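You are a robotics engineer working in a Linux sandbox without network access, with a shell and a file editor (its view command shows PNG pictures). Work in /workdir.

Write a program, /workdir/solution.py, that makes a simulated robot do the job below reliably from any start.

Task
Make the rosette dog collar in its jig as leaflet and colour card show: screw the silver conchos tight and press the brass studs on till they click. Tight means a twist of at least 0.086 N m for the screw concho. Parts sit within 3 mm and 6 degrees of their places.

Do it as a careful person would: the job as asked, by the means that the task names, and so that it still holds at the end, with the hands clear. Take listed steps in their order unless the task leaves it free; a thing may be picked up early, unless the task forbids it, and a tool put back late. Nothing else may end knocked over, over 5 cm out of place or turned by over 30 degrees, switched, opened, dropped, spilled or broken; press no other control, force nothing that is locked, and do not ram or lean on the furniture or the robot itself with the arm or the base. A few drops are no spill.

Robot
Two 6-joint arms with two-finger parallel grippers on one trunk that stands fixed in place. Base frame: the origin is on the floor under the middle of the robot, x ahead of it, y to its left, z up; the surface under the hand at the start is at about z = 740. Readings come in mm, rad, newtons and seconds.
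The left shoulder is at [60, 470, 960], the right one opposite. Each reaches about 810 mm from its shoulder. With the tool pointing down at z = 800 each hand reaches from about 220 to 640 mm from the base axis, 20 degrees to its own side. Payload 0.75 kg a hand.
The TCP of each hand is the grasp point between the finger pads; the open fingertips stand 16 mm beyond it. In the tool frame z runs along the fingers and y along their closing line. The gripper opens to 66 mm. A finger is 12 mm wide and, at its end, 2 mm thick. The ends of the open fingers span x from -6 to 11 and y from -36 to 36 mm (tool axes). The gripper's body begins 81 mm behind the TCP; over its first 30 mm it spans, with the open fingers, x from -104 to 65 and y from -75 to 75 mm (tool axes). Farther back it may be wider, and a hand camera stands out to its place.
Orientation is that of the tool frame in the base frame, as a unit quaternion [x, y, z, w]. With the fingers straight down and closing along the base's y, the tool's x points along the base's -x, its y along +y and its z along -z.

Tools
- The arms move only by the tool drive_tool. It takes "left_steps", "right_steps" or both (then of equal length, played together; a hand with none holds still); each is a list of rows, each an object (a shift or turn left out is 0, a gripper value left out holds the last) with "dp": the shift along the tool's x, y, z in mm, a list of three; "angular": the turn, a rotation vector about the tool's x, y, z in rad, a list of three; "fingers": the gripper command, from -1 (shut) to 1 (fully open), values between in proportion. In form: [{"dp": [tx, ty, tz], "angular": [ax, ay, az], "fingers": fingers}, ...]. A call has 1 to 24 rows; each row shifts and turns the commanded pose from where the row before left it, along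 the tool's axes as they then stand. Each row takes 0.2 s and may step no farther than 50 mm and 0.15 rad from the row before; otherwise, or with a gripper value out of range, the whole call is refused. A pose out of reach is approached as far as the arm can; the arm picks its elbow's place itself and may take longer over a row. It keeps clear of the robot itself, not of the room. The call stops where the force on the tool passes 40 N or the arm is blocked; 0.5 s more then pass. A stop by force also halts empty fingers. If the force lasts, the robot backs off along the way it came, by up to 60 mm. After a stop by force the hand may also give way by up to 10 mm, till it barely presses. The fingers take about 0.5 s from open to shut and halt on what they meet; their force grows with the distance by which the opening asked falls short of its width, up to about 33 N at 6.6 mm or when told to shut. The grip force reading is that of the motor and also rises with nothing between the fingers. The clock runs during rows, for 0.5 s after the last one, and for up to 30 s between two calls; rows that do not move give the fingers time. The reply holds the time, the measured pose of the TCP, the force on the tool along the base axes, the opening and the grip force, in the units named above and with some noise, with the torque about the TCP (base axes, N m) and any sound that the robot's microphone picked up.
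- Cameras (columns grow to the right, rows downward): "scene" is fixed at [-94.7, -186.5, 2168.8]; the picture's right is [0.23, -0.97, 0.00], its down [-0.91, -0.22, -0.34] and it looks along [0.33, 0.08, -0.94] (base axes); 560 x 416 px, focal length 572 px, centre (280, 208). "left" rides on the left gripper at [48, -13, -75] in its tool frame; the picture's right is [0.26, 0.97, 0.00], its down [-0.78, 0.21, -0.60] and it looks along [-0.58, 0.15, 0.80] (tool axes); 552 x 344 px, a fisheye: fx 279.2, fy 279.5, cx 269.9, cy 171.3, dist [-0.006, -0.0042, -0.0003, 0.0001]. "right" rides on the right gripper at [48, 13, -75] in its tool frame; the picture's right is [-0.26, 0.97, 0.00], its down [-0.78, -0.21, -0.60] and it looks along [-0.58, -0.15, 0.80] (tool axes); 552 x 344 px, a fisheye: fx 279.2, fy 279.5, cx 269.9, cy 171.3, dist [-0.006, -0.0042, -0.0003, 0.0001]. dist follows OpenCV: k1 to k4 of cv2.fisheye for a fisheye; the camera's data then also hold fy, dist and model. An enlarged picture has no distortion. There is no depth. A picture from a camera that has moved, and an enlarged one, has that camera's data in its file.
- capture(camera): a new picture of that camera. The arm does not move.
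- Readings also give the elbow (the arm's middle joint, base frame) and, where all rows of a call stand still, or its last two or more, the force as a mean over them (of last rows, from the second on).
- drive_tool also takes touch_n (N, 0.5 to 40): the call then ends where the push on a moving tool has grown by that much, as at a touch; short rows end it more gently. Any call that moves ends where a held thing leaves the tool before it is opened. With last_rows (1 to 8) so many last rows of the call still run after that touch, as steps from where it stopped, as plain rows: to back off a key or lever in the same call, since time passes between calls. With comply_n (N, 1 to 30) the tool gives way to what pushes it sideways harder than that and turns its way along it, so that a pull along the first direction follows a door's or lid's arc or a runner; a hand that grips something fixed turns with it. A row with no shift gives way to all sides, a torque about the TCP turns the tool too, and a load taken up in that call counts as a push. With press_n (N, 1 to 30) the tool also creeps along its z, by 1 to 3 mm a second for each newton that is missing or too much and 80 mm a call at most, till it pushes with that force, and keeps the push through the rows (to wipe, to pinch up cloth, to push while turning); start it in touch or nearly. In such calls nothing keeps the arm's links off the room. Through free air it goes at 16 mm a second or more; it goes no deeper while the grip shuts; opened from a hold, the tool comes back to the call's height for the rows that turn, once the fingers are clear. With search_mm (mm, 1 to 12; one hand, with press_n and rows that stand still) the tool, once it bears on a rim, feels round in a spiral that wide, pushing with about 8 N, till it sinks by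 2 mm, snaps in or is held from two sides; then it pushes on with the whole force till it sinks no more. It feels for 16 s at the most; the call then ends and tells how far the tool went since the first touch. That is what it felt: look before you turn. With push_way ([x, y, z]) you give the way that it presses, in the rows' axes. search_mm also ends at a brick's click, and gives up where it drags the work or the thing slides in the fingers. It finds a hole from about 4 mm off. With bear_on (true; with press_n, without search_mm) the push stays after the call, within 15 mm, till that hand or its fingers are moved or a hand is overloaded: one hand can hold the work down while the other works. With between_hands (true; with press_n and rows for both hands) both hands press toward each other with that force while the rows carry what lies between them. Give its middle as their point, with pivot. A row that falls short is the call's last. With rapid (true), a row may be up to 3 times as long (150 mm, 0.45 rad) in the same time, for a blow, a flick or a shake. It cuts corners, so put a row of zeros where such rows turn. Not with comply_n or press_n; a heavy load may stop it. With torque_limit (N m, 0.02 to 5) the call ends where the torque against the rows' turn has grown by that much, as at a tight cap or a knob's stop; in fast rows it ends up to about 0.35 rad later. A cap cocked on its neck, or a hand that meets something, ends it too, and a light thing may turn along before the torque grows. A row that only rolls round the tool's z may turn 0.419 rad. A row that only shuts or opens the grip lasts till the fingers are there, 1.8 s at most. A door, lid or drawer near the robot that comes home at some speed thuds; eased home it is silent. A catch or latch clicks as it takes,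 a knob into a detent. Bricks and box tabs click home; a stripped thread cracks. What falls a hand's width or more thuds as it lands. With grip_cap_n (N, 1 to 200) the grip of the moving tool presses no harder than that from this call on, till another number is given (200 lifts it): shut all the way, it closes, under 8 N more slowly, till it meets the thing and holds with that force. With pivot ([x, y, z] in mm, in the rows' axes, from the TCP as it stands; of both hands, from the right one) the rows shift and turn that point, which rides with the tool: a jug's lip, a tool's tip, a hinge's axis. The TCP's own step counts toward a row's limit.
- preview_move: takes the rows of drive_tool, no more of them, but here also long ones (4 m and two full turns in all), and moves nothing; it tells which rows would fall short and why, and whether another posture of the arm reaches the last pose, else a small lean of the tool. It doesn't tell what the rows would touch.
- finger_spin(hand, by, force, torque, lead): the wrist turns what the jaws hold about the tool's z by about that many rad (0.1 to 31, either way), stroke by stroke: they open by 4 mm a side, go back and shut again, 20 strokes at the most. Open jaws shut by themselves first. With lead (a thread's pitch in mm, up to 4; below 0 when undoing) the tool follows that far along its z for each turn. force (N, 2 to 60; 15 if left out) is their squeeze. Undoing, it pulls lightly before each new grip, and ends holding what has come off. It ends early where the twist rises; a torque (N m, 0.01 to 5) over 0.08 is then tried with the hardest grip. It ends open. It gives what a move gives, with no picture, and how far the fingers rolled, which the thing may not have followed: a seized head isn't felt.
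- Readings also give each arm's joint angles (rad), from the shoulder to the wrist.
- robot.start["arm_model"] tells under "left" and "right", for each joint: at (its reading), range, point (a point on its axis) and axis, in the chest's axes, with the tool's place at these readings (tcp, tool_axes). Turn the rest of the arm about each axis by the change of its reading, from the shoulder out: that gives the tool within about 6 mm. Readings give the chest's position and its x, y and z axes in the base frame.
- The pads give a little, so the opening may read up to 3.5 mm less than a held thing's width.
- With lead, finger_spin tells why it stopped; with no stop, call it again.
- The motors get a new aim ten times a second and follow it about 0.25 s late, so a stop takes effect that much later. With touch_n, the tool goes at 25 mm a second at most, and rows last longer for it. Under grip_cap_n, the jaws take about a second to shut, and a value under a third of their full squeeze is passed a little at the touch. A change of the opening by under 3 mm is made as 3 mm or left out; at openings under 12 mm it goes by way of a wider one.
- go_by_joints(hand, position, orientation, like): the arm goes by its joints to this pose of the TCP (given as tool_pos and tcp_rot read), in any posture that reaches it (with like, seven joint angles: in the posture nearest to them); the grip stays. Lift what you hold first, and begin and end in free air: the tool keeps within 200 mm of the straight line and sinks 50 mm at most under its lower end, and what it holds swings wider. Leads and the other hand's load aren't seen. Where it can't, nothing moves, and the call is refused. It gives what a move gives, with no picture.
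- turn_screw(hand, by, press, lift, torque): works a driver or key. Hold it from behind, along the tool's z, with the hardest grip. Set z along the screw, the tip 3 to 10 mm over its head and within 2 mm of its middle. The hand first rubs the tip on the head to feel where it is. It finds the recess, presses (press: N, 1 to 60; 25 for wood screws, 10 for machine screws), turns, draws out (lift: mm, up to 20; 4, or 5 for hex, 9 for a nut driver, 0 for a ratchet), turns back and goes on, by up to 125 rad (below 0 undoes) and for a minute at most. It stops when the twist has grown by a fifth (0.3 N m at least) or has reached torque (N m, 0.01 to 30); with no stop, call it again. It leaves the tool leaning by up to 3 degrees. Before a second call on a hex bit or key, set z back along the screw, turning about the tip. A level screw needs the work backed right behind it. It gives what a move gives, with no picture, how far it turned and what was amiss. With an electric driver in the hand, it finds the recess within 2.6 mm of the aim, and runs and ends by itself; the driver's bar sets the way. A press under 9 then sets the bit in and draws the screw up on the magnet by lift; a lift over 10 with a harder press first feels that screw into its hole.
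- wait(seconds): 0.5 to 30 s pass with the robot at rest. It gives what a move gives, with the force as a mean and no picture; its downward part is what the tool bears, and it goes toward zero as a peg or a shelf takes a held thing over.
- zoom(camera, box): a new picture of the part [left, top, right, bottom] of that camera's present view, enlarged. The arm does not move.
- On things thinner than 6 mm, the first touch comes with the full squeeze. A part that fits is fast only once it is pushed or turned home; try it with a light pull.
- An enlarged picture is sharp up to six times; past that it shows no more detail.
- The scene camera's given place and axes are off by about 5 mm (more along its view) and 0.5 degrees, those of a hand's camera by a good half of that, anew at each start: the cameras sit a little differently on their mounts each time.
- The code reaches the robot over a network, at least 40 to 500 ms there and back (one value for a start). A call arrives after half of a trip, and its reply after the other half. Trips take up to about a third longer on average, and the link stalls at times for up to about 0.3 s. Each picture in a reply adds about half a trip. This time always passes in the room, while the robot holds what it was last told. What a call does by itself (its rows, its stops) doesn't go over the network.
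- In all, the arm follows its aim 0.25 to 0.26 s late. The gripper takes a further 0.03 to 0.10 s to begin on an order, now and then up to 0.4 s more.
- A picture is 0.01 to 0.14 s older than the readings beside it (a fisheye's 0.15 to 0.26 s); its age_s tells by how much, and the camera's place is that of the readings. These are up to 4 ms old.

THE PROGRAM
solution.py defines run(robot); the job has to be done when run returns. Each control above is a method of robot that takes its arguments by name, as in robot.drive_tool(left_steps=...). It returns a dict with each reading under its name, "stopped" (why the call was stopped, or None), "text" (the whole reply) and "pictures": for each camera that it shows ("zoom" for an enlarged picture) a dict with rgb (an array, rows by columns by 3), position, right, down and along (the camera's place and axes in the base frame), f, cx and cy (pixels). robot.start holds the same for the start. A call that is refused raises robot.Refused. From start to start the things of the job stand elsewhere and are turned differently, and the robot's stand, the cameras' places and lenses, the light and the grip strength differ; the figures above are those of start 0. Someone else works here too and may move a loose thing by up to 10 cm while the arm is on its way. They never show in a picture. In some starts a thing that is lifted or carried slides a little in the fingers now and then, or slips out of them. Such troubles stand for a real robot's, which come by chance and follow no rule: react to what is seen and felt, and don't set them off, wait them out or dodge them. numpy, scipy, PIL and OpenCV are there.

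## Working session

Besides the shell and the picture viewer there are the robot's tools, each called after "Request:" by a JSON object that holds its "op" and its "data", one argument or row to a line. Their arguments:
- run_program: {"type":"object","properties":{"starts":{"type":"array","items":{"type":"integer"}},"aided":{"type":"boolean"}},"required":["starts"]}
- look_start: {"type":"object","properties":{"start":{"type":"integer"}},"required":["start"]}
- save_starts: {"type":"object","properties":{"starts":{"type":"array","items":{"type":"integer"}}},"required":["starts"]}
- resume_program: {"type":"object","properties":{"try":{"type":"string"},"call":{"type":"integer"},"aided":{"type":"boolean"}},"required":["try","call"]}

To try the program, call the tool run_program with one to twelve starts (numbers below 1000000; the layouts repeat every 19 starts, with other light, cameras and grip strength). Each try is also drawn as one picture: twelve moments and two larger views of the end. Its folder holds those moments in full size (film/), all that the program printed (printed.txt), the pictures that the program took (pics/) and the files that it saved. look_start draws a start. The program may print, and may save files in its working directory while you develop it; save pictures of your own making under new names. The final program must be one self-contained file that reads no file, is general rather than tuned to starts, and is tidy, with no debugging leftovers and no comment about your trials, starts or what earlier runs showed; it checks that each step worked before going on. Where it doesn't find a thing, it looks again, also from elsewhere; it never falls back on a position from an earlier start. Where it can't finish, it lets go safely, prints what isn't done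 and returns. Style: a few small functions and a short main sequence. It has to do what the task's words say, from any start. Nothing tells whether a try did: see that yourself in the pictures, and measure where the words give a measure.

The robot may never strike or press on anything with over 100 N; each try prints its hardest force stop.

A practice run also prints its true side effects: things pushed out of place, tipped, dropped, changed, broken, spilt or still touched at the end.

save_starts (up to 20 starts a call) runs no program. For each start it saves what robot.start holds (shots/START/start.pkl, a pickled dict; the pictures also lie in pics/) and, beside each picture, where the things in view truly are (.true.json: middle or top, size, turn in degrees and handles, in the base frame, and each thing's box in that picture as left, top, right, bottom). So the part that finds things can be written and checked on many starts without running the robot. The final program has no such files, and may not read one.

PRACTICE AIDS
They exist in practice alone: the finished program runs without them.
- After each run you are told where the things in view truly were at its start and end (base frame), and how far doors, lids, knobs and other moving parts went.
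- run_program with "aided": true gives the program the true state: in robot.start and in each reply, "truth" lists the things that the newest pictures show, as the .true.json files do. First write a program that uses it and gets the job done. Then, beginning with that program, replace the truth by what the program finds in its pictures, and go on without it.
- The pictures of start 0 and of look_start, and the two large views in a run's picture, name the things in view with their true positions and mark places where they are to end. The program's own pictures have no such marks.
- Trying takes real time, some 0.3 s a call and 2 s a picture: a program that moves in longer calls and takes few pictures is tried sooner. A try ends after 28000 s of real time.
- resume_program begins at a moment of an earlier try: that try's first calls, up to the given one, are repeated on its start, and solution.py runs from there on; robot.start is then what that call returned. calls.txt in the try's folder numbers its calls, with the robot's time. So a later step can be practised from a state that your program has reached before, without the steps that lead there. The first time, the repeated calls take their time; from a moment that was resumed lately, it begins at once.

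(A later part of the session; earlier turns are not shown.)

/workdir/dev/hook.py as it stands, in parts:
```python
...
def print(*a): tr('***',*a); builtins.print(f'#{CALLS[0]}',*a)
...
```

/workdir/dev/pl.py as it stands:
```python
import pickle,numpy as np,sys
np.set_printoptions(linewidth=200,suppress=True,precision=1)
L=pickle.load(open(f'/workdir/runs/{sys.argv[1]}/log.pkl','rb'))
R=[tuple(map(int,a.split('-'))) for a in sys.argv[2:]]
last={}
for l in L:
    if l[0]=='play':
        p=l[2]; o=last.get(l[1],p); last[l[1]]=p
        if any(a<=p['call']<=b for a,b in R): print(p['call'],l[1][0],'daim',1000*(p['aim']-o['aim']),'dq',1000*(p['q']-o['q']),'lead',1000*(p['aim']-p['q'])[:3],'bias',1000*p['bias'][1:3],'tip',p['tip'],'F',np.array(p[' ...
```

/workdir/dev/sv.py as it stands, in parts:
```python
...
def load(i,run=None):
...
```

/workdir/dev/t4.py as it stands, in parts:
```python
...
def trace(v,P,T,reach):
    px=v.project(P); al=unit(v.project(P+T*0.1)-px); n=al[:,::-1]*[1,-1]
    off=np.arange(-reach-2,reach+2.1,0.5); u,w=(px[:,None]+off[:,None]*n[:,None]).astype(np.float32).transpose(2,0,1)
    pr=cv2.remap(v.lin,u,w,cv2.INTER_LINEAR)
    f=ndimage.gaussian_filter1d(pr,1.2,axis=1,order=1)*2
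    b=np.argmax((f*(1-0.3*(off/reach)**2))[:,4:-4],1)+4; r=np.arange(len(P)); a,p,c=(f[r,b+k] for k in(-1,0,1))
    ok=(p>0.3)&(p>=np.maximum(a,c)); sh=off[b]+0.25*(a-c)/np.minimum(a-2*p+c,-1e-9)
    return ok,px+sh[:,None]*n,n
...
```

View /workdir/runs/043_start11/film.png

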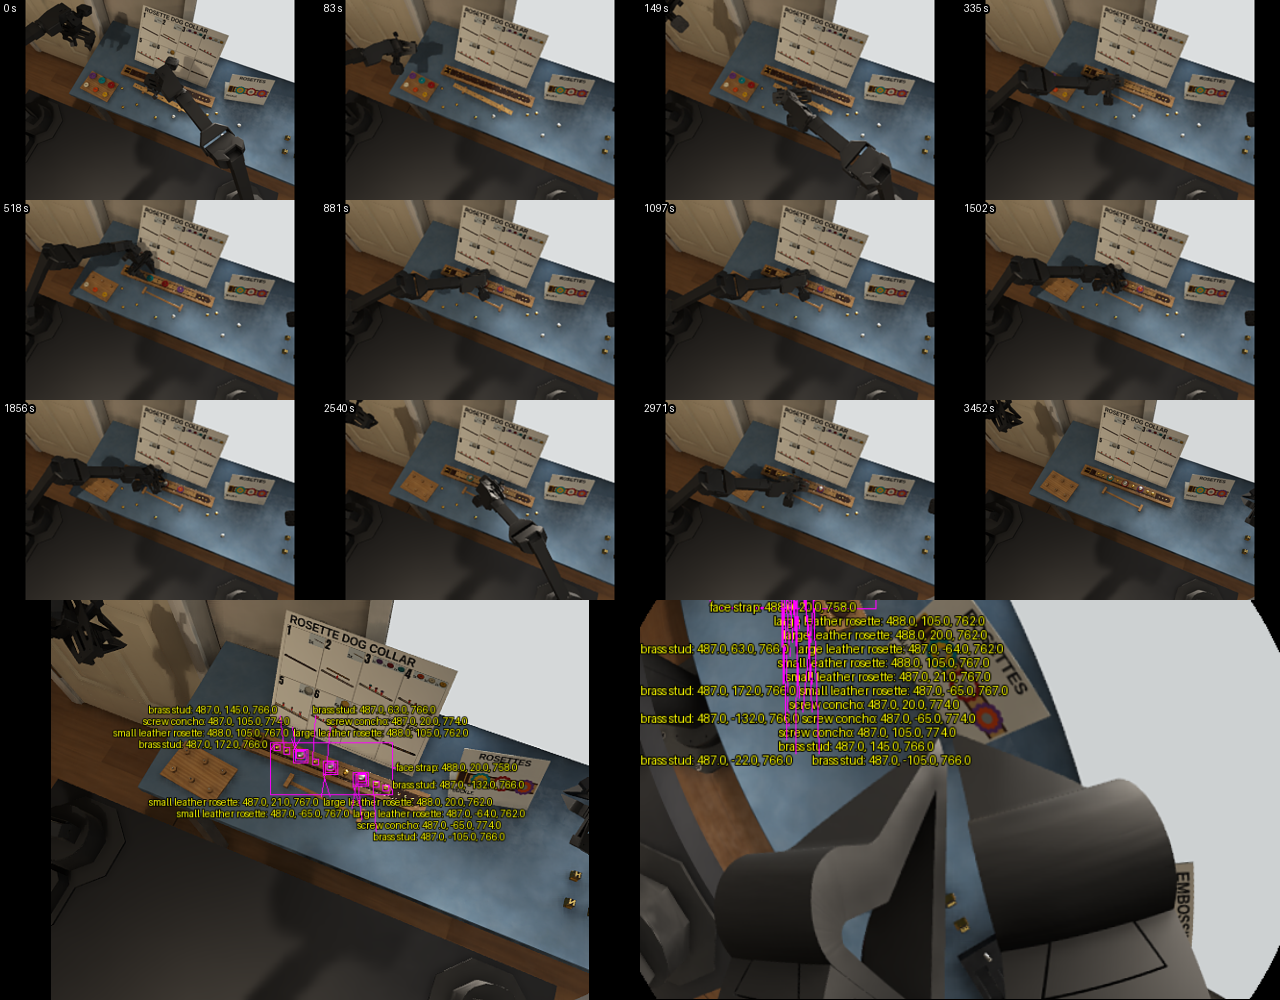

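```bash
cd /workdir; sed -n '/===== concho on post 3/,$p' runs/043_start0/trace.txt | head -48 | cut -c1-170
```

```text
#344 ===== concho on post 3 t 828 cpu 78
#347 sight concho fish [ 475.11 -346.47  739.87] d [-0.96 -0.22 -0.13] yaw 18.8 c 0.70
#350 sight concho zoom [ 474.61 -346.86  736.92] d [-0.5  -0.39 -2.96] yaw 18.8 c 0.89
#353 settle right 3 calls [ 0.38 -0.5  -0.38] 0.1 deg q2 1.76
#354 lower by 2.6 in 1 [-0.09 -0.09  0.37]
#355 LAY DOWN concho [341.07   0.   740.  ]
#363 lower by 9.1 in 4 [0.59 0.16 0.04]
#372 sight concho fish [342.7    1.61 739.92] d [-0.58  0.55 -0.08] yaw 0.0 c 0.67
#375 sight teal zoom [533.66  50.26 758.33] d [ 2.6  -3.79 -1.67] yaw 0.0 c 0.78
#375 level 2 left h -6 l 35 [ 2.6  -3.79 -1.67]
#375 post [533.86  49.96 771.73] d [ 0.2 -0.3  0. ] c 0.81
#377 sight concho fish [342.66   1.89 739.89] d [-0.04  0.28 -0.11] yaw 0.0 c 0.66
#380 sight concho zoom [342.56   1.15 737.9 ] d [-0.1  -0.74 -1.99] yaw 0.0 c 0.96
#382 settle left 2 calls [-0.43  1.07 -0.5 ] 0.3 deg q2 1.68
#383 lower by 2.5 in 1 [ 0.5   0.26 -0.18]
#389 sight concho zoom [535.37  47.82 781.61] d [ 1.14 -0.48  0.99] yaw 7.5 c 0.67
#390 settle left 1 calls [-0.52  0.07 -0.42] 0.2 deg q2 1.11
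#394 lower by 4.1 in 4 [0.89 0.14 1.5 ]
#396 sight concho zoom [533.55  49.58 772.05] d [-0.61  0.23  1.32] yaw 9.4 c 0.70
#396 caught True
#403 sight teal zoom [532.83  51.35 758.19] d [ 1.76 -2.69 -1.81] yaw 0.0 c 0.60
#403 level 2 left h -36 l 35 [ 1.76 -2.69 -1.81]
#403 sight concho zoom [533.    50.97 770.42] d [ 0.17 -0.39  1.33] yaw 20.6 c 0.94
#403 sight concho zoom [533.01  50.96 769.92] d [ 0.01 -0.01 -0.5 ] yaw 20.6 c 0.95
#406 settle left 2 calls [-0.52 -1.18  0.97] 0.4 deg q2 1.30
#407 sight concho zoom [533.08  51.01 771.91] d [0.07 0.05 1.98] yaw 20.6 c 0.90
#407 sight concho zoom [533.09  51.05 771.41] d [ 0.01  0.04 -0.5 ] yaw 20.6 c 0.90
#409 sight concho zoom [536.19  47.75 771.41] d [ 3.1 -3.3  0. ] yaw 18.8 c 0.86
#409 sight concho zoom [536.22  47.89 771.9 ] d [0.03 0.15 0.49] yaw 18.8 c 0.86
#409 post [531.79  58.15 773.4 ] d [-1.3  7.1  0. ] c 0.49
#409 *** concho on post 3: the concho part does not show on post 3
#415 sight teal zoom [532.78  51.45 758.74] d [ 1.72 -2.6  -1.26] yaw 0.0 c 0.59
#415 level 2 left h -36 l 35 [ 1.72 -2.6  -1.26]
#415 sight concho zoom [532.95  51.09 770.98] d [ 0.17 -0.37  1.33] yaw 20.6 c 0.91
#415 sight concho zoom [532.97  51.07 770.48] d [ 0.01 -0.01 -0.5 ] yaw 20.6 c 0.91
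#419 settle left 3 calls [ 0.52 -0.49 -0.18] 0.2 deg q2 1.29
#420 sight concho zoom [533.16  51.02 772.46] d [ 0.2  -0.05  1.98] yaw 18.8 c 0.88
#420 sight concho zoom [533.16  51.09 772.96] d [-0.    0.06  0.5 ] yaw 18.8 c 0.89
#422 sight concho zoom [536.27  47.77 769.98] d [ 3.1  -3.32 -2.98] yaw 18.8 c 0.88
#422 sight concho zoom [536.2   47.82 770.47] d [-0.06  0.05  0.49] yaw 18.8 c 0.88
#422 post [531.66  58.19 773.4 ] d [-1.5  7.1  0. ] c 0.52
#422 *** concho on post 3: the concho part does not show on post 3
#428 sight teal zoom [532.91  51.2  758.78] d [ 1.85 -2.85 -1.22] yaw 0.0 c 0.59
#428 level 2 left h -36 l 35 [ 1.85 -2.85 -1.22]
#428 sight concho zoom [533.01  50.95 773.68] d [ 0.1  -0.25  4.  ] yaw 18.8 c 0.89
#428 sight concho zoom [532.98  50.99 774.68] d [-0.03  0.04  1.  ] yaw 18.8 c 0.90
#430 settle left 1 calls [-0.35 -0.56 -1.84] 0.2 deg q2 1.29
#431 sight concho zoom [533.29  51.12 772.69] d [ 0.31  0.14 -1.98] yaw 18.8 c 0.91
```

```bash
cd /workdir; sed -n '/===== stud on post 4/,/===== stud on post 6/p' runs/043_start11/trace.txt | cut -c1-150; sed -n '/===== stud on post 1/,/===== stud on post 2/p' runs/043_start21/trace.txt | cut -c1-150
```

```text
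#1103 ===== stud on post 4 t 2912 cpu 208
#1107 sight stud fish [387.91 220.11 739.98] d [-0.18 -0.45 -0.02] yaw 0.0 c 0.96
#1110 level 3 left h 6 l 35 [ 0.33 -0.   -0.7 ]
#1110 post [490.34  60.49 763.7 ] d [-1.  -2.3  0. ] c 0.90
#1112 sight stud fish [387.51 220.58 740.09] d [-0.4   0.47  0.09] yaw 0.0 c 0.96
#1115 sight stud zoom [387.71 220.15 739.85] d [ 0.2  -0.43 -0.24] yaw 0.0 c 0.99
#1116 settle left 1 calls [-0.64  0.3  -0.22] 0.5 deg q2 1.81
#1117 lower by 2.8 in 1 [ 0.76 -1.01  0.29]
#1123 sight stud zoom [491.3   59.43 769.46] d [ 0.18  0.16 -0.75] yaw -42.0 c 0.53
#1127 settle left 4 calls [-0.6   0.28  0.26] 0.3 deg q2 1.27
#1133 lower by 8.8 in 6 [0.55 0.09 3.01]
#1133 thread end [ 0.55  0.09 -2.99]
#1139 level 3 left h 6 l 35 [ 0.49  0.   -0.45]
#1139 sight stud zoom [490.61  60.03 762.16] d [-0.89 -2.76  1.71] yaw 0.0 c 0.93
#1139 sight stud zoom [490.61  60.03 762.2 ] d [0.   0.   0.04] yaw 0.0 c 0.93
#1143 settle left 3 calls [-0.28  0.15  0.97] 0.2 deg q2 1.27
#1148 lower by 7.0 in 5 [ 1.02 -0.97  1.63]
#1149 bear 6 [491.54  59.17 772.62] [-1.2, 1.3, 9.8]
#1150 bear 10 [490.34  59.81 771.61] [0.4, -1.0, 11.7]
#1151 bear 14 [488.57  60.17 770.93] [4.3, -5.7, 14.7]
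#1152 bear 18 [487.73  60.58 770.02] [-1.1, 2.3, 18.9]
#1153 bear 22 [481.23  60.19 766.15] [-1.1, -0.7, 23.6]
#1154 !! stopped in row 3 (left hand): the force on the tool passed its limit at 40 N (the readings are from after the stop); the commanded pose is no
#1154 *** stud on post 4: stopped in row 3 (left hand): the force on the tool passed its limit at 40 N (the readings are from after the stop); the com
#1160 level 3 left h 6 l 35 [ 0.54 -0.01 -0.91]
#1160 sight stud zoom [490.47  60.58 761.83] d [-1.08 -2.2   1.84] yaw 0.0 c 0.93
#1160 sight stud zoom [490.47  60.59 761.87] d [0.   0.   0.04] yaw 0.0 c 0.93
#1164 settle left 3 calls [ 0.06 -0.5  -1.1 ] 0.1 deg q2 1.26
#1170 lower by 4.9 in 6 [-0.94 -0.54  0.94]
#1171 bear 6 [488.83  59.79 771.39] [4.2, -7.3, 8.6]
#1172 bear 10 [487.11  60.11 770.33] [1.7, -2.5, 12.1]
#1173 bear 14 [481.79  60.13 766.32] [-1.4, 1.2, 16.0]
#1174 bear 18 [472.84  61.58 754.9 ] [2.1, -7.1, 17.5]
#1175 bear 22 [472.83  61.85 755.08] [1.6, 2.5, 24.8]
#1176 bear 26 [473.1   61.91 754.94] [8.8, -12.3, 31.1]
#1177 bear 30 [473.09  61.99 755.04] [12.0, -15.2, 34.0]
#1178 *** stud on post 4: the stud on post 4 does not click
#1184 level 3 left h 6 l 35 [ 0.89  0.   -0.31]
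#1184 sight stud zoom [490.87  60.64 762.32] d [-1.03 -2.15  1.73] yaw 0.0 c 0.93
#1184 sight stud zoom [490.87  60.64 762.28] d [ 0.   -0.   -0.04] yaw 0.0 c 0.93
#1186 settle left 1 calls [0.4  0.03 0.19] 0.3 deg q2 1.26
#1192 lower by 6.2 in 6 [ 0.37 -0.68  0.94]
#1193 bear 6 [491.2   60.14 771.96] [4.3, -5.7, 10.1]
#1194 bear 10 [490.27  60.47 771.3 ] [4.8, -6.4, 13.4]
#1195 bear 14 [489.57  61.07 770.9 ] [3.2, -5.3, 16.8]
#1196 bear 18 [489.45  61.37 770.73] [10.3, -14.3, 20.1]
#1197 bear 22 [489.34  61.71 770.69] [5.8, -6.8, 24.4]
#1198 bear 26 [489.    62.23 770.63] [6.2, -7.1, 27.2]
#1199 !! stopped in row 3 (left hand): the force on the tool passed its limit at 40 N (the readings are from after the stop); the commanded pose is no
#1199 *** stud on post 4: stopped in row 3 (left hand): the force on the tool passed its limit at 40 N (the readings are from after the stop); the com
#1205 level 3 left h 6 l 35 [ 0.08  0.   -0.21]
#1205 sight stud zoom [490.1   60.96 762.34] d [-0.99 -1.83  1.66] yaw 0.0 c 0.93
#1205 sight stud zoom [490.1   60.96 762.41] d [0.   0.   0.07] yaw 0.0 c 0.93
#1210 settle left 4 calls [-0.97  0.13  0.25] 0.3 deg q2 1.27
#1216 lower by 6.2 in 6 [1.25 0.71 0.71]
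#1217 bear 6 [491.62  62.02 772.04] [4.8, -8.9, 8.6]
#1218 bear 10 [491.63  62.58 771.92] [3.3, -5.1, 13.3]
#1219 !!  ['heard: snap']
#1219 bear 14 [491.42  62.62 770.92] [10.5, -13.2, 15.0]
#1220 ===== stud on post 6 t 3114 cpu 217
#1347 ===== stud on post 1 t 2950 cpu 263
#1354 sight stud fish [434.47  46.86 740.14] d [ 0.84 -0.62  0.14] yaw 0.0 c 0.93
#1357 level 0 left h -72 l 35 [-1.2  -0.02 -1.03]
#1357 post [590.15 174.75 763.37] d [ 0.8 -0.4  0. ] c 0.88
#1360 sight stud fish [434.39  47.28 739.98] d [-0.08 -0.84 -0.02] yaw 0.0 c 0.91
#1363 sight stud zoom [433.56  47.41 738.31] d [-0.84  0.14 -1.67] yaw 0.0 c 0.98
#1366 settle left 3 calls [-1.02  0.95 -0.27] 0.3 deg q2 1.47
#1367 lower by 2.7 in 1 [0.05 0.5  0.28]
#1373 sight stud zoom [589.63 174.81 770.16] d [-0.25  0.06  0.05] yaw 24.2 c 0.53
#1374 settle left 1 calls [-0.26  0.26  0.13] 0.5 deg q2 1.27
#1380 lower by 8.6 in 6 [ 0.25 -0.71  2.89]
#1380 thread end [ 0.25 -0.71 -3.11]
#1388 level 0 left h 15 l 35 [-1.84 -0.   -0.54]
#1388 sight stud zoom [589.89 173.15 761.7 ] d [ 1.18 -2.02  1.35] yaw 0.0 c 0.92
#1388 sight stud zoom [589.89 173.15 761.7 ] d [0. 0. 0.] yaw 0.0 c 0.92
#1392 settle left 3 calls [ 0.4  -0.96 -1.18] 0.5 deg q2 1.24
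#1397 lower by 4.8 in 5 [0.28 0.   0.62]
#1398 bear 6 [589.13 173.65 771.22] [-1.7, 1.9, 8.4]
#1399 bear 10 [588.87 173.75 770.86] [2.7, -2.1, 11.7]
#1400 bear 14 [588.   174.13 769.83] [-5.1, 4.8, 16.5]
#1401 bear 18 [586.25 173.78 769.21] [-0.1, -0.1, 22.3]
#1402 bear 22 [578.07 171.41 763.18] [-5.2, 1.2, 23.0]
#1403 bear 26 [573.38 172.39 755.64] [4.5, -3.0, 25.2]
#1404 bear 30 [571.26 172.62 754.22] [9.0, -8.0, 30.8]
#1405 *** stud on post 1: the stud on post 1 does not click
#1411 level 0 left h 15 l 35 [-1.08  0.01 -1.65]
#1411 sight stud zoom [590.26 172.64 761.04] d [ 0.78 -2.54  1.79] yaw 0.0 c 0.91
#1411 sight stud zoom [590.26 172.64 761.04] d [0. 0. 0.] yaw 0.0 c 0.91
#1413 settle left 1 calls [ 0.55 -0.31  0.41] 0.3 deg q2 1.23
#1418 lower by 6.4 in 5 [1.61 0.03 1.22]
#1419 bear 6 [591.66 173.35 771.17] [2.0, -2.5, 11.0]
#1420 !!  ['heard: snap']
#1420 bear 10 [590.81 173.46 770.04] [5.4, -4.0, 12.1]
#1421 ===== stud on post 2 t 3081 cpu 269
```

```bash
cd /workdir; cat > dev/t32.py <<'EOF'
import re,sys,numpy as np
np.set_printoptions(precision=1,suppress=True)
vec=lambda s:np.array(s.replace(',',' ').split(),float)
for run in sys.argv[1:]:
    out='';
    for l in open(f'/workdir/runs/{run}/trace.txt'):
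        if m:=re.search(r'level (\d) (\w+) h (-?\d+) l (\d+)',l): lev=m.groups(); h=np.radians(float(m[3]))
        if m:=re.search(r'sight stud zoom \[(.*?)\]',l): c=vec(m[1]); new=True
        if 'snap' in l: out+=' SNAP'
        if m:=re.search(r'bear (\d+) \[(.*?)\] \[(.*?)\]',l):
            if new: out+=f'\n{run} {l.split()[0]} {lev} '; new=False
            d=vec(m[2])-c
            if int(m[1])<19: out+=' | %s: %4.1f %4.1f %4.1f'%(m[1],d[0]*np.cos(h)+d[1]*np.sin(h),-d[0]*np.sin(h)+d[1]*np.cos(h),d[2])
    print(out)
EOF
python3 dev/t32.py 043_start4 043_start11 043_start21; grep -h "thread end\|RUB" runs/043_start{4,11,21}/trace.txt | awk '{printf "%s; ", $0} END {print ""}' | sed 's/thread end//g'; python3 - <<'EOF'
import pickle
for s in (4,11,21,0):
    L=pickle.load(open(f'/workdir/runs/043_start{s}/log.pkl','rb'))
EOF
```

```text
043_start4 #861 ('0', 'left', '42', '35')  | 6:  0.2 -1.6 10.8 SNAP | 10: -0.0 -1.2  9.8
043_start4 #909 ('1', 'left', '39', '35')  | 6: -0.2 -1.7 10.2 | 10: -0.7 -1.4  9.9 SNAP | 14: -1.0 -1.1  9.0
043_start4 #955 ('3', 'left', '27', '35')  | 6:  1.2 -1.9 11.5 SNAP | 10:  1.1 -2.1 10.3
043_start4 #1010 ('5', 'left', '3', '35')  | 6:  0.7 -0.7 11.2 SNAP | 10:  0.6 -0.4 10.1
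043_start4 #1062 ('7', 'right', '-12', '35')  | 6:  0.3  0.5 11.2 | 10: -0.4  0.3 10.3 | 14: -0.3  0.1 10.1 | 18: -0.3  0.1  9.9 SNAP
043_start4 #1117 ('8', 'right', '111', '35')  | 6:  1.1 -0.5 11.5 SNAP | 10:  1.0  0.5 10.2

043_start11 #1052 ('0', 'left', '36', '35')  | 6:  0.9 -0.9 10.0 SNAP | 10:  1.2 -0.6  8.7
043_start11 #1101 ('1', 'left', '-99', '35')  | 6: -0.0  0.5 10.3 SNAP | 10: -0.4  0.2  9.3
043_start11 #1149 ('3', 'left', '6', '35')  | 6:  0.8 -1.0 10.4 | 10: -0.3 -0.2  9.4 | 14: -2.0  0.4  8.7 | 18: -2.8  0.8  7.8
043_start11 #1171 ('3', 'left', '6', '35')  | 6: -1.7 -0.6  9.5 | 10: -3.4 -0.1  8.5 | 14: -8.7  0.4  4.5 | 18: -17.4  2.8 -7.0
043_start11 #1193 ('3', 'left', '6', '35')  | 6:  0.3 -0.5  9.7 | 10: -0.6 -0.1  9.0 | 14: -1.2  0.6  8.6 | 18: -1.3  0.9  8.5
043_start11 #1217 ('3', 'left', '6', '35')  | 6:  1.6  0.9  9.6 | 10:  1.7  1.5  9.5 SNAP | 14:  1.5  1.5  8.5
043_start11 #1270 ('5', 'right', '12', '35')  | 6: -0.4 -0.7  9.1 | 10: -1.4 -1.1  8.4 | 14: -3.3 -1.3  7.6 | 18: -4.1 -1.4  7.1
043_start11 #1292 ('5', 'right', '12', '35')  | 6:  0.0 -0.6  9.6 | 10: -1.1 -1.0  8.6 | 14: -2.6 -1.1  7.9 | 18: -4.5 -0.7  7.0 SNAP
043_start11 #1342 ('7', 'right', '-18', '35')  | 6:  0.9  0.7 10.8 | 10:  0.7  0.7 10.4 SNAP | 14:  0.2  0.7  9.3
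043_start11 #1391 ('8', 'right', '90', '35')  | 6:  1.0 -1.1 10.8 SNAP | 10:  1.4 -1.7  9.3

043_start21 #1398 ('0', 'left', '15', '35')  | 6: -0.6  0.7  9.5 | 10: -0.8  0.8  9.2 | 14: -1.6  1.4  8.1 | 18: -3.4  1.6  7.5
043_start21 #1419 ('0', 'left', '15', '35')  | 6:  1.5  0.3 10.1 SNAP | 10:  0.7  0.6  9.0
043_start21 #1468 ('1', 'left', '-66', '35')  | 6:  0.2 -0.5  9.8 | 10: -1.2 -0.6  8.9 | 14: -1.7 -0.7  8.6 | 18: -1.9 -0.7  8.4
043_start21 #1493 ('1', 'left', '-66', '35')  | 6: -0.3 -0.5  9.5 | 10: -0.8 -0.7  9.1 | 14: -1.4 -0.5  8.6 | 18: -3.9 -0.4  7.7
043_start21 #1517 ('1', 'left', '-66', '35')  | 6: -0.2 -0.4  9.2 | 10: -0.8 -0.6  8.9 | 14: -5.1 -1.0  6.7 | 18: -11.1 -0.6  2.3
043_start21 #1538 ('1', 'left', '-66', '35')  | 6:  0.6 -0.4  9.8 | 10: -0.4 -0.5  8.9 | 14: -1.9 -0.6  8.4 SNAP | 18: -10.4 -0.0  1.6
043_start21 #1594 ('3', 'left', '-18', '35')  | 6:  1.5  0.6  9.3 SNAP | 10:  0.6  0.6  8.6
043_start21 #1652 ('5', 'right', '51', '42')  | 6:  0.1 -0.8 10.1 SNAP | 10: -0.9 -0.9  9.3
043_start21 #1701 ('7', 'right', '57', '35')  | 6:  1.3 -1.4 10.7 | 10:  0.4 -1.5  9.9 | 14:  0.2 -1.3 10.0 | 18: -1.7 -1.0  9.7
043_start21 #1724 ('7', 'right', '57', '35')  | 6: -0.0 -0.1 10.7 | 10: -2.1 -0.5  9.6 | 14: -5.5 -1.0  7.3 | 18: -8.6 -1.0  5.2
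043_start21 #1748 ('7', 'right', '57', '35')  | 6: -0.4 -0.9 10.3 | 10: -1.1 -1.1  9.7 | 14: -3.6 -1.0  8.6 | 18: -5.8 -1.5  7.3
043_start21 #1771 ('7', 'right', '57', '35')  | 6:  0.7 -0.8 11.2 SNAP | 10: -1.0 -0.9 10.1
043_start21 #1823 ('8', 'right', '6', '35')  | 6:  0.5 -0.9 10.4 | 10:  0.1 -1.1 10.2 SNAP | 14: -1.1 -1.6  9.1
#81  [ 0.2  -0.02 -6.85]; #115  [ -0.01   0.12 -11.23]; #148  [ -0.4   -0.07 -10.37]; #183  [  0.28  -0.06 -11.19]; #217  [ 0.87 -0.38 -5.44]; #252  [ 0.1  -0.17 -6.31]; #288  [-0.25  0.02 -6.5 ]; #846  [ 0.21 -0.07 -4.89]; #892  [-0.04  0.06 -4.53]; #941  [ 0.55 -0.77 -3.33]; #992  [ 0.6   0.3  -3.73]; #1044  [ 0.59  0.87 -3.76]; #1099  [ 0.82  0.16 -3.62]; #84  [-0.52 -0.38 -6.57]; #119  [  0.11   0.63 -10.16]; #157  [ -0.09   1.48 -11.54]; #193  [  0.51  -0.74 -12.56]; #225  [ 0.67 -0.36 -5.85]; #260  [-0.83  0.43 -7.48]; #297  [-0.06 -0.68 -6.65]; #850 RUB 1.2 [ 0.17  0.6  -3.51]; #1033  [ 0.55 -1.17 -2.2 ]; #1085  [ 0.63 -0.19 -3.03]; #1133  [ 0.55  0.09 -2.99]; #1252  [ 1.65 -1.24 -3.19]; #1326  [ 0.41  0.65 -5.04]; #1376  [ 0.49  0.73 -2.86]; #84  [-0.44  0.08 -6.06]; #133  [-0.78 -0.14 -6.26]; #169  [ -0.12   0.99 -11.05]; #201  [ -0.02   0.72 -10.84]; #268 RUB 1.2 [ -1.28  -1.9  -10.21]; #268  [ -1.28  -1.9  -10.21]; #301  [-0.91 -0.01 -7.09]; #337  [ 0.71  0.48 -7.08]; #397  [ 0.02 -0.39 -8.  ]; #1380  [ 0.25 -0.71 -3.11]; #1451  [ 0.59 -0.4  -2.74]; #1572  [ 0.7  -0.03 -2.59]; #1630 RUB 1.2 [ 0.61 -0.27 -2.13]; #1633  [ 1.02  0.06 -2.18]; #1685  [ 1.01  0.25 -3.01]; #1803  [ 0.62  0.33 -3.7 ]; 
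```

```bash
cd /workdir; sed -n '/===== face strap/,/===== large teal/p' runs/043_start21/trace.txt | cut -c1-170; grep -A3 -B12 "stud part does not show" runs/043_start21/trace.txt | cut -c1-150; cat > dev/t33.py <<'EOF'
import pickle,sys,numpy as np
for run in sys.argv[1:]:
    L=pickle.load(open(f'/workdir/runs/{run}/log.pkl','rb')); last={}
    for l in L:
        if l[0]=='pic' and l[2]['truth']:
            for t in l[2]['truth']:
                if 'leather ros' in t['name'] and t['centre'][2]>761:
                    k=(t['name'][:5],round(t['centre'][1]/42.5)); y=(t['yaw']+15)%30-15
                    if k not in last or abs(y-last[k])>1.5: print(run,l[2]['call'],l[2]['tag'],k,t['centre'],'yaw %.0f'%y,'tilt',t['tilt']) if t['centre'][2]<769 else 0; last[k]=y if t['centre'][2]<769 else 99
EOF
python3 dev/t33.py 043_start4 043_start11
```

```text
#52 ===== face strap t 156 cpu 33
#58 long jig [590.03  23.52 756.04] d [-0.52  0.34  0.04] [-0.26  0.   -0.02] c 0.78
#62 long strap [511.32  36.85 756.1 ] d [ 0.3  -0.09 -1.9 ] [ 0.19  0.01 -0.49] c 0.92
#64 long strap [511.28  36.9  755.94] d [-0.04  0.04 -0.16] [-0.12 -0.01  0.  ] c 0.92
#68 settle left 3 calls [ 0.49 -0.02 -1.2 ] 0.3 deg q2 1.42
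#70 lower by 1.8 in 2 [ 0.52  0.01 -2.37]
#73 long strap [511.04  36.85 792.29] d [-0.17 -0.36  0.22] [-0.38 -0.02 -0.27] c 0.78
#75 long strap [591.73  23.26 787.73] d [ 0.23  0.32 -0.54] [ 0.58  0.   -0.04] c 0.75
#77 long strap [591.68  24.28 785.72] d [ 0.23  0.05 -0.2 ] [0.11 0.   0.05] c 0.80
#80 settle left 3 calls [-0.68 -0.47 -0.5 ] 0.3 deg q2 0.78
#84 lower by 8.0 in 4 [-0.44  0.08 -0.06]
#84 thread end [-0.44  0.08 -6.06]
#92 lower by 8.3 in 8 [ 1.62 -0.25  5.25]
#97 *** face strap: the strap does not go down its posts
#111 long jig [590.24  22.99 755.43] d [-0.32 -0.19 -0.57] [ 0.26  0.   -0.07] c 0.72
#115 long strap [512.45  38.1  756.23] d [-2.16 -1.85 -1.77] [ 0.    0.   -0.12] c 0.92
#117 long strap [512.15  37.84 756.35] d [-0.3  -0.27  0.13] [0. 0. 0.] c 0.92
#119 settle left 1 calls [-0.37 -0.8   0.19] 0.3 deg q2 1.42
#121 lower by 3.2 in 2 [ 0.07 -0.2  -0.3 ]
#124 long strap [512.06  38.09 789.55] d [-0.2   0.26  0.47] [-1.09 -0.05  0.03] c 0.78
#126 long strap [589.22  24.48 782.77] d [ 0.08  0.04 -1.15] [ 1.17 -0.   -0.05] c 0.82
#128 long strap [590.66  21.95 783.08] d [-0.19  0.39 -0.74] [-0.07  0.    0.06] c 0.82
#131 settle left 3 calls [ 0.13  0.33 -0.45] 0.3 deg q2 0.76
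#133 lower by 8.1 in 2 [-0.78 -0.14 -0.26]
#133 thread end [-0.78 -0.14 -6.26]
#135 lower by 8.1 in 2 [-0.49 -0.04 -0.76]
#138 long strap [590.06  22.34 758.45] d [-0.18 -0.64 -0.98] [ 0.32 -0.    0.05] c 0.91
#138 ===== large teal rosette t 346 cpu 47
#1552 sight stud fish [454.7  177.67 740.12] d [0.17 0.25 0.12] yaw 0.0 c 0.92
#1555 sight stud zoom [454.57 177.67 739.21] d [-0.14  0.   -0.91] yaw 0.0 c 0.98
#1557 settle left 2 calls [ 0.58  0.8  -0.85] 0.2 deg q2 1.60
#1558 lower by 2.1 in 1 [ 1.02  0.64 -1.04]
#1564 sight stud zoom [590.43  65.55 771.24] d [-0.37 -0.23 -0.1 ] yaw -48.1 c 0.54
#1567 settle left 3 calls [-0.44 -0.66 -0.72] 0.1 deg q2 1.02
#1572 lower by 7.8 in 5 [ 0.7  -0.03  3.41]
#1572 thread end [ 0.7  -0.03 -2.59]
#1578 level 3 left h -18 l 35 [-4.55  0.04  4.43]
#1578 sight stud zoom [590.01  64.94 762.23] d [ 4.01 -0.77 -3.11] yaw 0.0 c 0.92
#1578 sight stud zoom [590.02  64.93 761.7 ] d [ 0.   -0.01 -0.52] yaw 0.0 c 0.92
#1578 post [587.5   69.51 764.4 ] d [1.5 3.8 0. ] c 0.33
#1578 *** stud on post 4: the stud part does not show on post 4
#1583 level 3 left h -18 l 35 [-3.65 -0.02  4.34]
#1583 sight stud zoom [590.06  65.1  762.13] d [ 3.15 -0.56 -3.1 ] yaw 0.0 c 0.92
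#1583 sight stud zoom [590.06  65.1  761.57] d [-0.    0.   -0.56] yaw 0.0 c 0.92
043_start4 119 large teal rosette ('large', 4) [437.0, 155.0, 762.0] yaw 1 tilt 0
043_start4 152 large red rosette ('large', 2) [437.0, 70.0, 762.0] yaw 1 tilt 0
043_start4 187 large purple rosette ('large', 0) [437.0, -15.0, 762.0] yaw 1 tilt 0
043_start4 221 small yellow rosette ('small', 4) [438.0, 156.0, 767.0] yaw 1 tilt 0
043_start4 256 small white rosette ('small', 2) [438.0, 70.0, 767.0] yaw 1 tilt 0
043_start4 292 small orange rosette ('small', 0) [437.0, -15.0, 767.0] yaw 1 tilt 0
043_start4 386 concho on post 3 ('small', 4) [438.0, 155.0, 767.0] yaw -7 tilt 0
043_start4 396 concho on post 3 ('large', 0) [437.0, -16.0, 762.0] yaw -1 tilt 0
043_start4 396 concho on post 3 ('small', 0) [437.0, -15.0, 767.0] yaw -1 tilt 0
043_start4 414 concho on post 3 ('small', 4) [437.0, 156.0, 767.0] yaw -3 tilt 0
043_start4 417 concho on post 3 ('small', 4) [437.0, 156.0, 767.0] yaw 1 tilt 0
043_start4 432 concho on post 3 ('large', 4) [437.0, 155.0, 762.0] yaw -1 tilt 0
043_start4 432 concho on post 3 ('small', 4) [437.0, 156.0, 767.0] yaw -6 tilt 0
043_start4 438 concho on post 3 ('small', 2) [437.0, 71.0, 767.0] yaw 3 tilt 0
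043_start4 444 concho on post 3 ('small', 0) [436.0, -15.0, 767.0] yaw -3 tilt 0
043_start4 456 concho on post 3 ('small', 4) [437.0, 156.0, 767.0] yaw -9 tilt 0
043_start4 462 concho on post 3 ('large', 2) [437.0, 71.0, 762.0] yaw 3 tilt 0
043_start4 462 concho on post 3 ('small', 0) [437.0, -14.0, 767.0] yaw 0 tilt 0
043_start4 487 concho on post 5 ('small', 0) [438.0, -15.0, 767.0] yaw -2 tilt 0
043_start4 527 concho on post 5 ('small', 2) [438.0, 69.0, 767.0] yaw -8 tilt 0
043_start4 562 concho on post 5 ('large', 2) [437.0, 70.0, 762.0] yaw 1 tilt 0
043_start4 695 concho on post 7 ('small', 0) [436.0, -16.0, 767.0] yaw 0 tilt 0
043_start4 702 concho on post 7 ('small', 0) [436.0, -16.0, 767.0] yaw 3 tilt 0
043_start4 708 concho on post 7 ('small', 0) [436.0, -16.0, 767.0] yaw 5 tilt 0
043_start4 720 concho on post 7 ('small', 0) [436.0, -16.0, 767.0] yaw 8 tilt 0
043_start4 726 concho on post 7 ('small', 0) [436.0, -16.0, 767.0] yaw -14 tilt 0
043_start4 765 concho on post 7 ('small', 0) [436.0, -16.0, 767.0] yaw 14 tilt 0
043_start4 768 concho on post 7 ('small', 0) [436.0, -16.0, 767.0] yaw -15 tilt 0
043_start4 771 concho on post 7 ('small', 0) [436.0, -16.0, 767.0] yaw 14 tilt 0
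043_start4 774 concho on post 7 ('large', 0) [436.0, -15.0, 762.0] yaw 1 tilt 0
043_start4 777 concho on post 7 ('small', 0) [436.0, -16.0, 767.0] yaw -15 tilt 0
043_start4 789 concho on post 7 ('small', 0) [436.0, -16.0, 767.0] yaw -12 tilt 0
043_start4 792 concho on post 7 ('small', 0) [436.0, -16.0, 767.0] yaw 14 tilt 0
043_start11 123 large teal rosette ('large', 2) [486.0, 106.0, 762.0] yaw 2 tilt 0
043_start11 161 large red rosette ('large', 0) [487.0, 21.0, 762.0] yaw 8 tilt 0
043_start11 197 large purple rosette ('large', -2) [487.0, -65.0, 762.0] yaw 0 tilt 0
043_start11 229 small yellow rosette ('small', 2) [488.0, 104.0, 767.0] yaw -1 tilt 0
043_start11 264 small white rosette ('small', 0) [487.0, 20.0, 767.0] yaw 0 tilt 0
043_start11 301 small orange rosette ('small', -2) [487.0, -66.0, 767.0] yaw 2 tilt 0
043_start11 357 concho on post 3 ('small', -2) [487.0, -65.0, 767.0] yaw 0 tilt 0
043_start11 400 concho on post 3 ('large', 0) [488.0, 20.0, 762.0] yaw 10 tilt 0
043_start11 406 concho on post 3 ('small', 2) [488.0, 106.0, 767.0] yaw -3 tilt 0
043_start11 509 concho on post 5 ('large', 0) [486.0, 20.0, 762.0] yaw 3 tilt 0
043_start11 509 concho on post 5 ('small', 0) [486.0, 19.0, 767.0] yaw 5 tilt 0
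043_start11 514 concho on post 5 ('small', 0) [487.0, 20.0, 767.0] yaw 1 tilt 0
043_start11 521 concho on post 5 ('large', 0) [486.0, 20.0, 762.0] yaw -5 tilt 0
043_start11 521 concho on post 5 ('small', 0) [487.0, 20.0, 767.0] yaw 3 tilt 0
043_start11 531 concho on post 5 ('large', 0) [486.0, 18.0, 764.0] yaw -12 tilt 0
043_start11 531 concho on post 5 ('small', 0) [486.0, 17.0, 768.0] yaw 6 tilt 0
043_start11 536 concho on post 5 ('large', 0) [487.0, 18.0, 764.0] yaw 4 tilt 0
043_start11 536 concho on post 5 ('large', -2) [486.0, -67.0, 764.0] yaw -2 tilt 0
043_start11 536 concho on post 5 ('small', 0) [487.0, 17.0, 768.0] yaw 3 tilt 0
043_start11 541 concho on post 5 ('large', 0) [487.0, 18.0, 764.0] yaw -4 tilt 0
043_start11 546 concho on post 5 ('large', 0) [487.0, 18.0, 764.0] yaw 10 tilt 0
043_start11 549 concho on post 5 ('large', 0) [487.0, 18.0, 764.0] yaw 4 tilt 0
043_start11 557 concho on post 5 ('large', 0) [487.0, 20.0, 762.0] yaw -12 tilt 0
043_start11 557 concho on post 5 ('small', 0) [486.0, 20.0, 767.0] yaw 9 tilt 0
043_start11 557 concho on post 5 ('small', -2) [487.0, -65.0, 767.0] yaw 2 tilt 0
043_start11 573 concho on post 5 ('small', 0) [487.0, 20.0, 767.0] yaw 4 tilt 0
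043_start11 583 concho on post 5 ('large', 0) [486.0, 20.0, 762.0] yaw 14 tilt 0
043_start11 583 concho on post 5 ('small', 0) [486.0, 20.0, 767.0] yaw 13 tilt 0
043_start11 589 concho on post 5 ('large', 0) [486.0, 20.0, 762.0] yaw 10 tilt 0
043_start11 589 concho on post 5 ('small', 0) [486.0, 20.0, 767.0] yaw -15 tilt 0
043_start11 601 concho on post 5 ('large', 0) [486.0, 20.0, 762.0] yaw 8 tilt 0
043_start11 601 concho on post 5 ('small', 0) [486.0, 19.0, 767.0] yaw -12 tilt 0
043_start11 605 concho on post 5 ('small', 0) [487.0, 19.0, 767.0] yaw -15 tilt 0
043_start11 613 concho on post 5 ('large', 0) [487.0, 20.0, 762.0] yaw -3 tilt 0
043_start11 621 concho on post 5 ('small', -2) [487.0, -64.0, 768.0] yaw 0 tilt 5
043_start11 626 concho on post 5 ('large', 0) [486.0, 20.0, 762.0] yaw -5 tilt 0
043_start11 626 concho on post 5 ('small', 0) [486.0, 20.0, 767.0] yaw 14 tilt 0
043_start11 632 concho on post 5 ('large', -2) [487.0, -65.0, 762.0] yaw -6 tilt 0
043_start11 632 concho on post 5 ('small', 0) [487.0, 19.0, 767.0] yaw 8 tilt 0
043_start11 632 concho on post 5 ('small', -2) [487.0, -65.0, 767.0] yaw -2 tilt 0
043_start11 654 concho on post 5 ('large', 0) [487.0, 20.0, 762.0] yaw -7 tilt 0
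043_start11 665 concho on post 5 ('small', 0) [486.0, 19.0, 767.0] yaw -1 tilt 0
043_start11 671 concho on post 5 ('small', 0) [486.0, 19.0, 767.0] yaw -10 tilt 0
043_start11 691 concho on post 5 ('small', 0) [486.0, 19.0, 767.0] yaw -8 tilt 0
043_start11 707 concho on post 5 ('small', 0) [487.0, 19.0, 767.0] yaw -11 tilt 0
043_start11 718 concho on post 5 ('small', -2) [488.0, -65.0, 767.0] yaw -4 tilt 0
043_start11 729 concho on post 5 ('small', 0) [486.0, 19.0, 767.0] yaw -13 tilt 0
043_start11 759 concho on post 5 ('large', 0) [487.0, 19.0, 762.0] yaw -9 tilt 0
043_start11 759 concho on post 5 ('large', -2) [486.0, -66.0, 762.0] yaw -8 tilt 0
043_start11 759 concho on post 5 ('small', 0) [487.0, 19.0, 767.0] yaw 11 tilt 0
043_start11 766 concho on post 5 ('large', 0) [487.0, 19.0, 762.0] yaw -12 tilt 0
043_start11 766 concho on post 5 ('small', 0) [487.0, 19.0, 767.0] yaw 8 tilt 0
043_start11 772 concho on post 5 ('small', 0) [486.0, 19.0, 767.0] yaw 6 tilt 0
043_start11 783 concho on post 5 ('small', 0) [486.0, 19.0, 767.0] yaw 13 tilt 0
043_start11 816 concho on post 5 ('small', 0) [486.0, 20.0, 767.0] yaw 11 tilt 0
043_start11 894 concho on post 7 ('large', -2) [487.0, -65.0, 762.0] yaw -6 tilt 0
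043_start11 894 concho on post 7 ('small', -2) [486.0, -65.0, 767.0] yaw -2 tilt 0
043_start11 904 concho on post 7 ('small', -2) [486.0, -66.0, 767.0] yaw 1 tilt 0
043_start11 919 concho on post 7 ('small', -2) [486.0, -66.0, 767.0] yaw 6 tilt 0
043_start11 922 concho on post 7 ('small', -2) [486.0, -66.0, 767.0] yaw 12 tilt 0
043_start11 937 concho on post 7 ('large', -2) [486.0, -65.0, 762.0] yaw -4 tilt 0
043_start11 943 concho on post 7 ('small', -2) [486.0, -65.0, 767.0] yaw -15 tilt 0
043_start11 958 concho on post 7 ('small', -2) [486.0, -66.0, 767.0] yaw -13 tilt 0
043_start11 973 concho on post 7 ('small', -2) [486.0, -66.0, 767.0] yaw -10 tilt 0
043_start11 979 concho on post 7 ('small', -2) [487.0, -66.0, 767.0] yaw 2 tilt 0
```

```bash
cd /workdir; python3 dev/pl.py 043_start4 692-730 | cut -c1-220 | awk '{print}' | sed -e 's/daim \[[^]]*\]//' -e 's/  */ /g' | head -40; sed -n '/===== concho on post 7/,/^#730/p' runs/043_start4/trace.txt | grep -v "d \[ *-\?0.0[0-9]* \+-\?0.0" | cut -c1-120 | tail -32
```

```text
692 r dq [ 1.8 6.8 1.6 -18.2 -3.9 19. ] lead [ -7. 18.6 -16.2] bias [ 17.4 -14.4] tip [436.9 -18.1 770.4] F [-6. -8. 4.] w 30.0
693 r dq [ 141. 277.8 -572.5 -79.7 832.6 894.5] lead [ 0.8 27.6 -32. ] bias [ 15. -12.8] tip [437.7 -18.3 770.9] F [ -6. -13. 3.] w 18.0
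694 r dq [-141. -282.8 570.4 73.3 -826.7 -888.6] lead [ -7.2 -20.4 -2.5] bias [ 15. -12.8] tip [438.2 -18. 773.7] F [ 6. 11. -6.] w 30.0
696 r dq [ 0.9 0.6 4. 12.3 -2.5 -14.9] lead [ -7.8 21.5 -14.9] bias [15.1 -9.4] tip [436.1 -18.3 771.8] F [-5. -6. 5.] w 30.0
697 r dq [ 141.4 286.8 -588.8 -79. 843.3 901.2] lead [ -0.6 22.2 -17.4] bias [15.3 -9.6] tip [437. -17.6 772. ] F [ -8. -15. 4.] w 18.0
698 r dq [-142.9 -288.3 589.9 86.2 -846.8 -907.7] lead [ -6.5 -18.4 -6.2] bias [15.3 -9.6] tip [436.3 -18.2 772.4] F [ 3. 7. -5.] w 30.0
700 r dq [ 143.3 281.2 -577.1 -93.3 837.8 914.4] lead [ -1.2 27.8 -28.4] bias [ 16. -10.3] tip [437.2 -17.9 773. ] F [ -6. -13. 4.] w 18.0
701 r dq [-140.2 -280.4 579. 58.9 -836.1 -876. ] lead [ -9.9 -18.9 -7.5] bias [ 16. -10.3] tip [436.5 -18.5 772.1] F [ 7. 10. -7.] w 30.0
703 r dq [ 138.6 282.3 -585.8 -47.6 840.8 862.1] lead [ -0.6 28.2 -25.7] bias [ 16.3 -11.2] tip [436.6 -17.7 772.7] F [ -7. -14. 5.] w 18.0
704 r dq [-141.9 -281.5 582.2 75.2 -844.1 -894.5] lead [ -7.6 -18.6 -6.7] bias [ 16.3 -11.2] tip [437. -17.8 772.4] F [ 7. 12. -6.] w 30.0
706 r dq [ 141. 281.2 -580.3 -80.4 841.6 897.3] lead [ 0.4 27.1 -25.3] bias [ 16.6 -11.4] tip [437.8 -18.1 772.9] F [ -5. -13. 3.] w 18.0
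707 r dq [-142.1 -282.6 584.9 92.1 -843.8 -911.6] lead [ -6.4 -17.6 -10.1] bias [ 16.6 -11.4] tip [436. -18.8 771.5] F [ 4. 5. -6.] w 30.0
709 r dq [ 146.4 284.5 -584.1 -99.9 845.4 925.3] lead [ -2.9 28.6 -29.8] bias [ 17.2 -12.9] tip [436.8 -17.6 772.5] F [ -5. -12. 4.] w 18.0
710 r dq [-141.9 -281.9 579.9 63.1 -839.8 -885.4] lead [ -9.9 -19. -8.5] bias [ 17.2 -12.9] tip [436.8 -17.8 772. ] F [ 6. 11. -7.] w 30.0
712 r dq [ 138.1 284.8 -588.7 -52. 844.4 871.2] lead [ -0.4 24.4 -21. ] bias [ 17. -13.1] tip [437.4 -17.9 772.2] F [ -6. -15. 4.] w 18.0
713 r dq [-141.6 -285.5 588.7 80. -848.1 -892.2] lead [ -7.7 -18.6 -8.7] bias [ 17. -13.1] tip [436.8 -17.9 771.9] F [ 4. 8. -6.] w 30.0
715 r dq [ 141.3 284.3 -586.9 -81.9 846.6 897.4] lead [ -0. 24.2 -19.8] bias [ 17. -13.3] tip [437.8 -18. 772.5] F [ -5. -13. 4.] w 18.0
716 r dq [-141.5 -286.3 588.7 79.7 -842.8 -901.2] lead [ -7.5 -17.4 -8.8] bias [ 17. -13.3] tip [436.8 -19. 772.2] F [ 5. 8. -6.] w 30.0
718 r dq [ 143.6 286. -589.8 -77.6 847.2 898.1] lead [ -1.5 25.2 -20.3] bias [ 17.5 -13.5] tip [436.5 -17.7 772.9] F [ -6. -14. 4.] w 18.0
719 r dq [-141.3 -286.3 592.4 55.2 -849.9 -873.5] lead [ -9.1 -16.3 -12.3] bias [ 17.5 -13.5] tip [436.6 -18.6 772.4] F [ 7. 10. -6.] w 30.0
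721 r dq [ 139.3 281.9 -584.3 -53.1 840.4 866.9] lead [ -0.1 31.3 -32.7] bias [ 18.2 -15.1] tip [436.8 -17.8 772.7] F [ -7. -14. 4.] w 18.0
722 r dq [-139.6 -277.9 578.7 61.6 -839.6 -873.9] lead [ -9.4 -18.7 -10. ] bias [ 18.2 -15.1] tip [437. -17.7 771.7] F [ 7. 11. -6.] w 30.0
724 r dq [ 138. 277.6 -576.8 -61.9 835.9 874.6] lead [ 1.2 31.4 -32.6] bias [ 17.7 -15. ] tip [437.4 -18.1 772.2] F [ -3. -11. 2.] w 18.0
725 r dq [-141.3 -278.4 577.8 79.6 -837.4 -893.5] lead [ -6.4 -19.1 -9.6] bias [ 17.7 -15. ] tip [437.3 -18.6 771.4] F [ 6. 10. -6.] w 30.0
727 r dq [ 142.3 285.4 -589.9 -78.7 847.8 893.2] lead [ 1.3 24.9 -21.5] bias [ 17.2 -14.9] tip [437.4 -17.8 771.8] F [ -5. -15. 3.] w 18.0
728 r dq [-139. -287.8 587.7 78.7 -841.4 -897.4] lead [ -8.6 -16.9 -7.9] bias [ 17.2 -14.9] tip [436.5 -17.6 773. ] F [ 4. 6. -6.] w 30.0
730 r dq [ 140.2 282.3 -581.2 -84.4 838.9 902.3] lead [ -0.6 26.6 -23.9] bias [ 17.9 -14. ] tip [437.5 -17.8 773.6] F [ -5. -14. 5.] w 18.0
#1056 settle right 3 calls [0.54 0.87 0.43] 0.4 deg q2 1.34
#1061 lower by 6.4 in 5 [0.86 0.82 2.38]
#1062 bear 6 [437.94 -56.1  773.22] [-6.4, -8.8, 10.6]
#1063 bear 10 [437.21 -56.2  772.32] [-2.2, -3.4, 14.3]
#1064 bear 14 [437.28 -56.35 772.15] [1.7, 3.1, 17.4]
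#1065 bear 18 [437.22 -56.4  771.92] [5.1, 6.9, 22.9]
#1066 bear 22 [437.19 -56.54 771.72] [4.4, 8.2, 25.2]
#1067 !!  ['heard: snap']
#1067 bear 26 [436.5  -56.59 771.17] [5.0, 6.2, 28.9]
#1068 ===== stud on post 9 t 2759 cpu 212
#1072 sight stud fish [ 340.23 -106.35  739.85] d [ 0.17  0.55 -0.15] yaw 0.0 c 0.95
#1076 level 8 right h -12 l 35 [0.66 0.   0.57]
#1076 post [437.56 -84.21 764.97] d [-0.1  0.4  0. ] c 0.95
#1078 sight stud fish [ 339.69 -106.5   739.85] d [ 0.71 -0.15 -0.15] yaw 0.0 c 0.94
#1081 sight stud zoom [ 338.53 -106.51  739.63] d [-1.16 -0.01 -0.22] yaw 0.0 c 0.98
#1082 settle right 1 calls [ 0.04 -0.06  1.64] 0.1 deg q2 1.45
#1084 lower by 4.6 in 2 [ 0.04 -0.03  0.17]
#1090 sight stud zoom [439.04 -84.45 771.99] d [ 1.26 -0.39  0.36] yaw 33.3 c 0.51
#1094 settle right 4 calls [ 0.28 -0.67 -0.31] 0.4 deg q2 1.48
#1099 lower by 8.2 in 5 [0.82 0.16 2.38]
#1099 thread end [ 0.82  0.16 -3.62]
#1107 level 8 right h 111 l 35 [2.16 0.01 1.48]
#1107 sight stud zoom [439.45 -83.47 761.93] d [ 0.28  1.13 -0.45] yaw 0.0 c 0.92
#1107 sight stud zoom [439.45 -83.47 761.93] d [0. 0. 0.] yaw 0.0 c 0.92
#1112 settle right 4 calls [-0.31  0.27 -0.52] 0.2 deg q2 1.38
#1116 lower by 5.5 in 4 [-0.02  1.11  2.68]
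#1117 bear 6 [439.52 -82.22 773.39] [5.0, 2.2, 11.3]
#1118 !!  ['heard: snap']
#1118 bear 10 [438.63 -82.75 772.16] [3.2, 0.8, 14.3]
#1119 ===== clearing the hands t 2864 cpu 216
#1122 *** The collar is done.
#1122 *** t 2875 cpu 216
```

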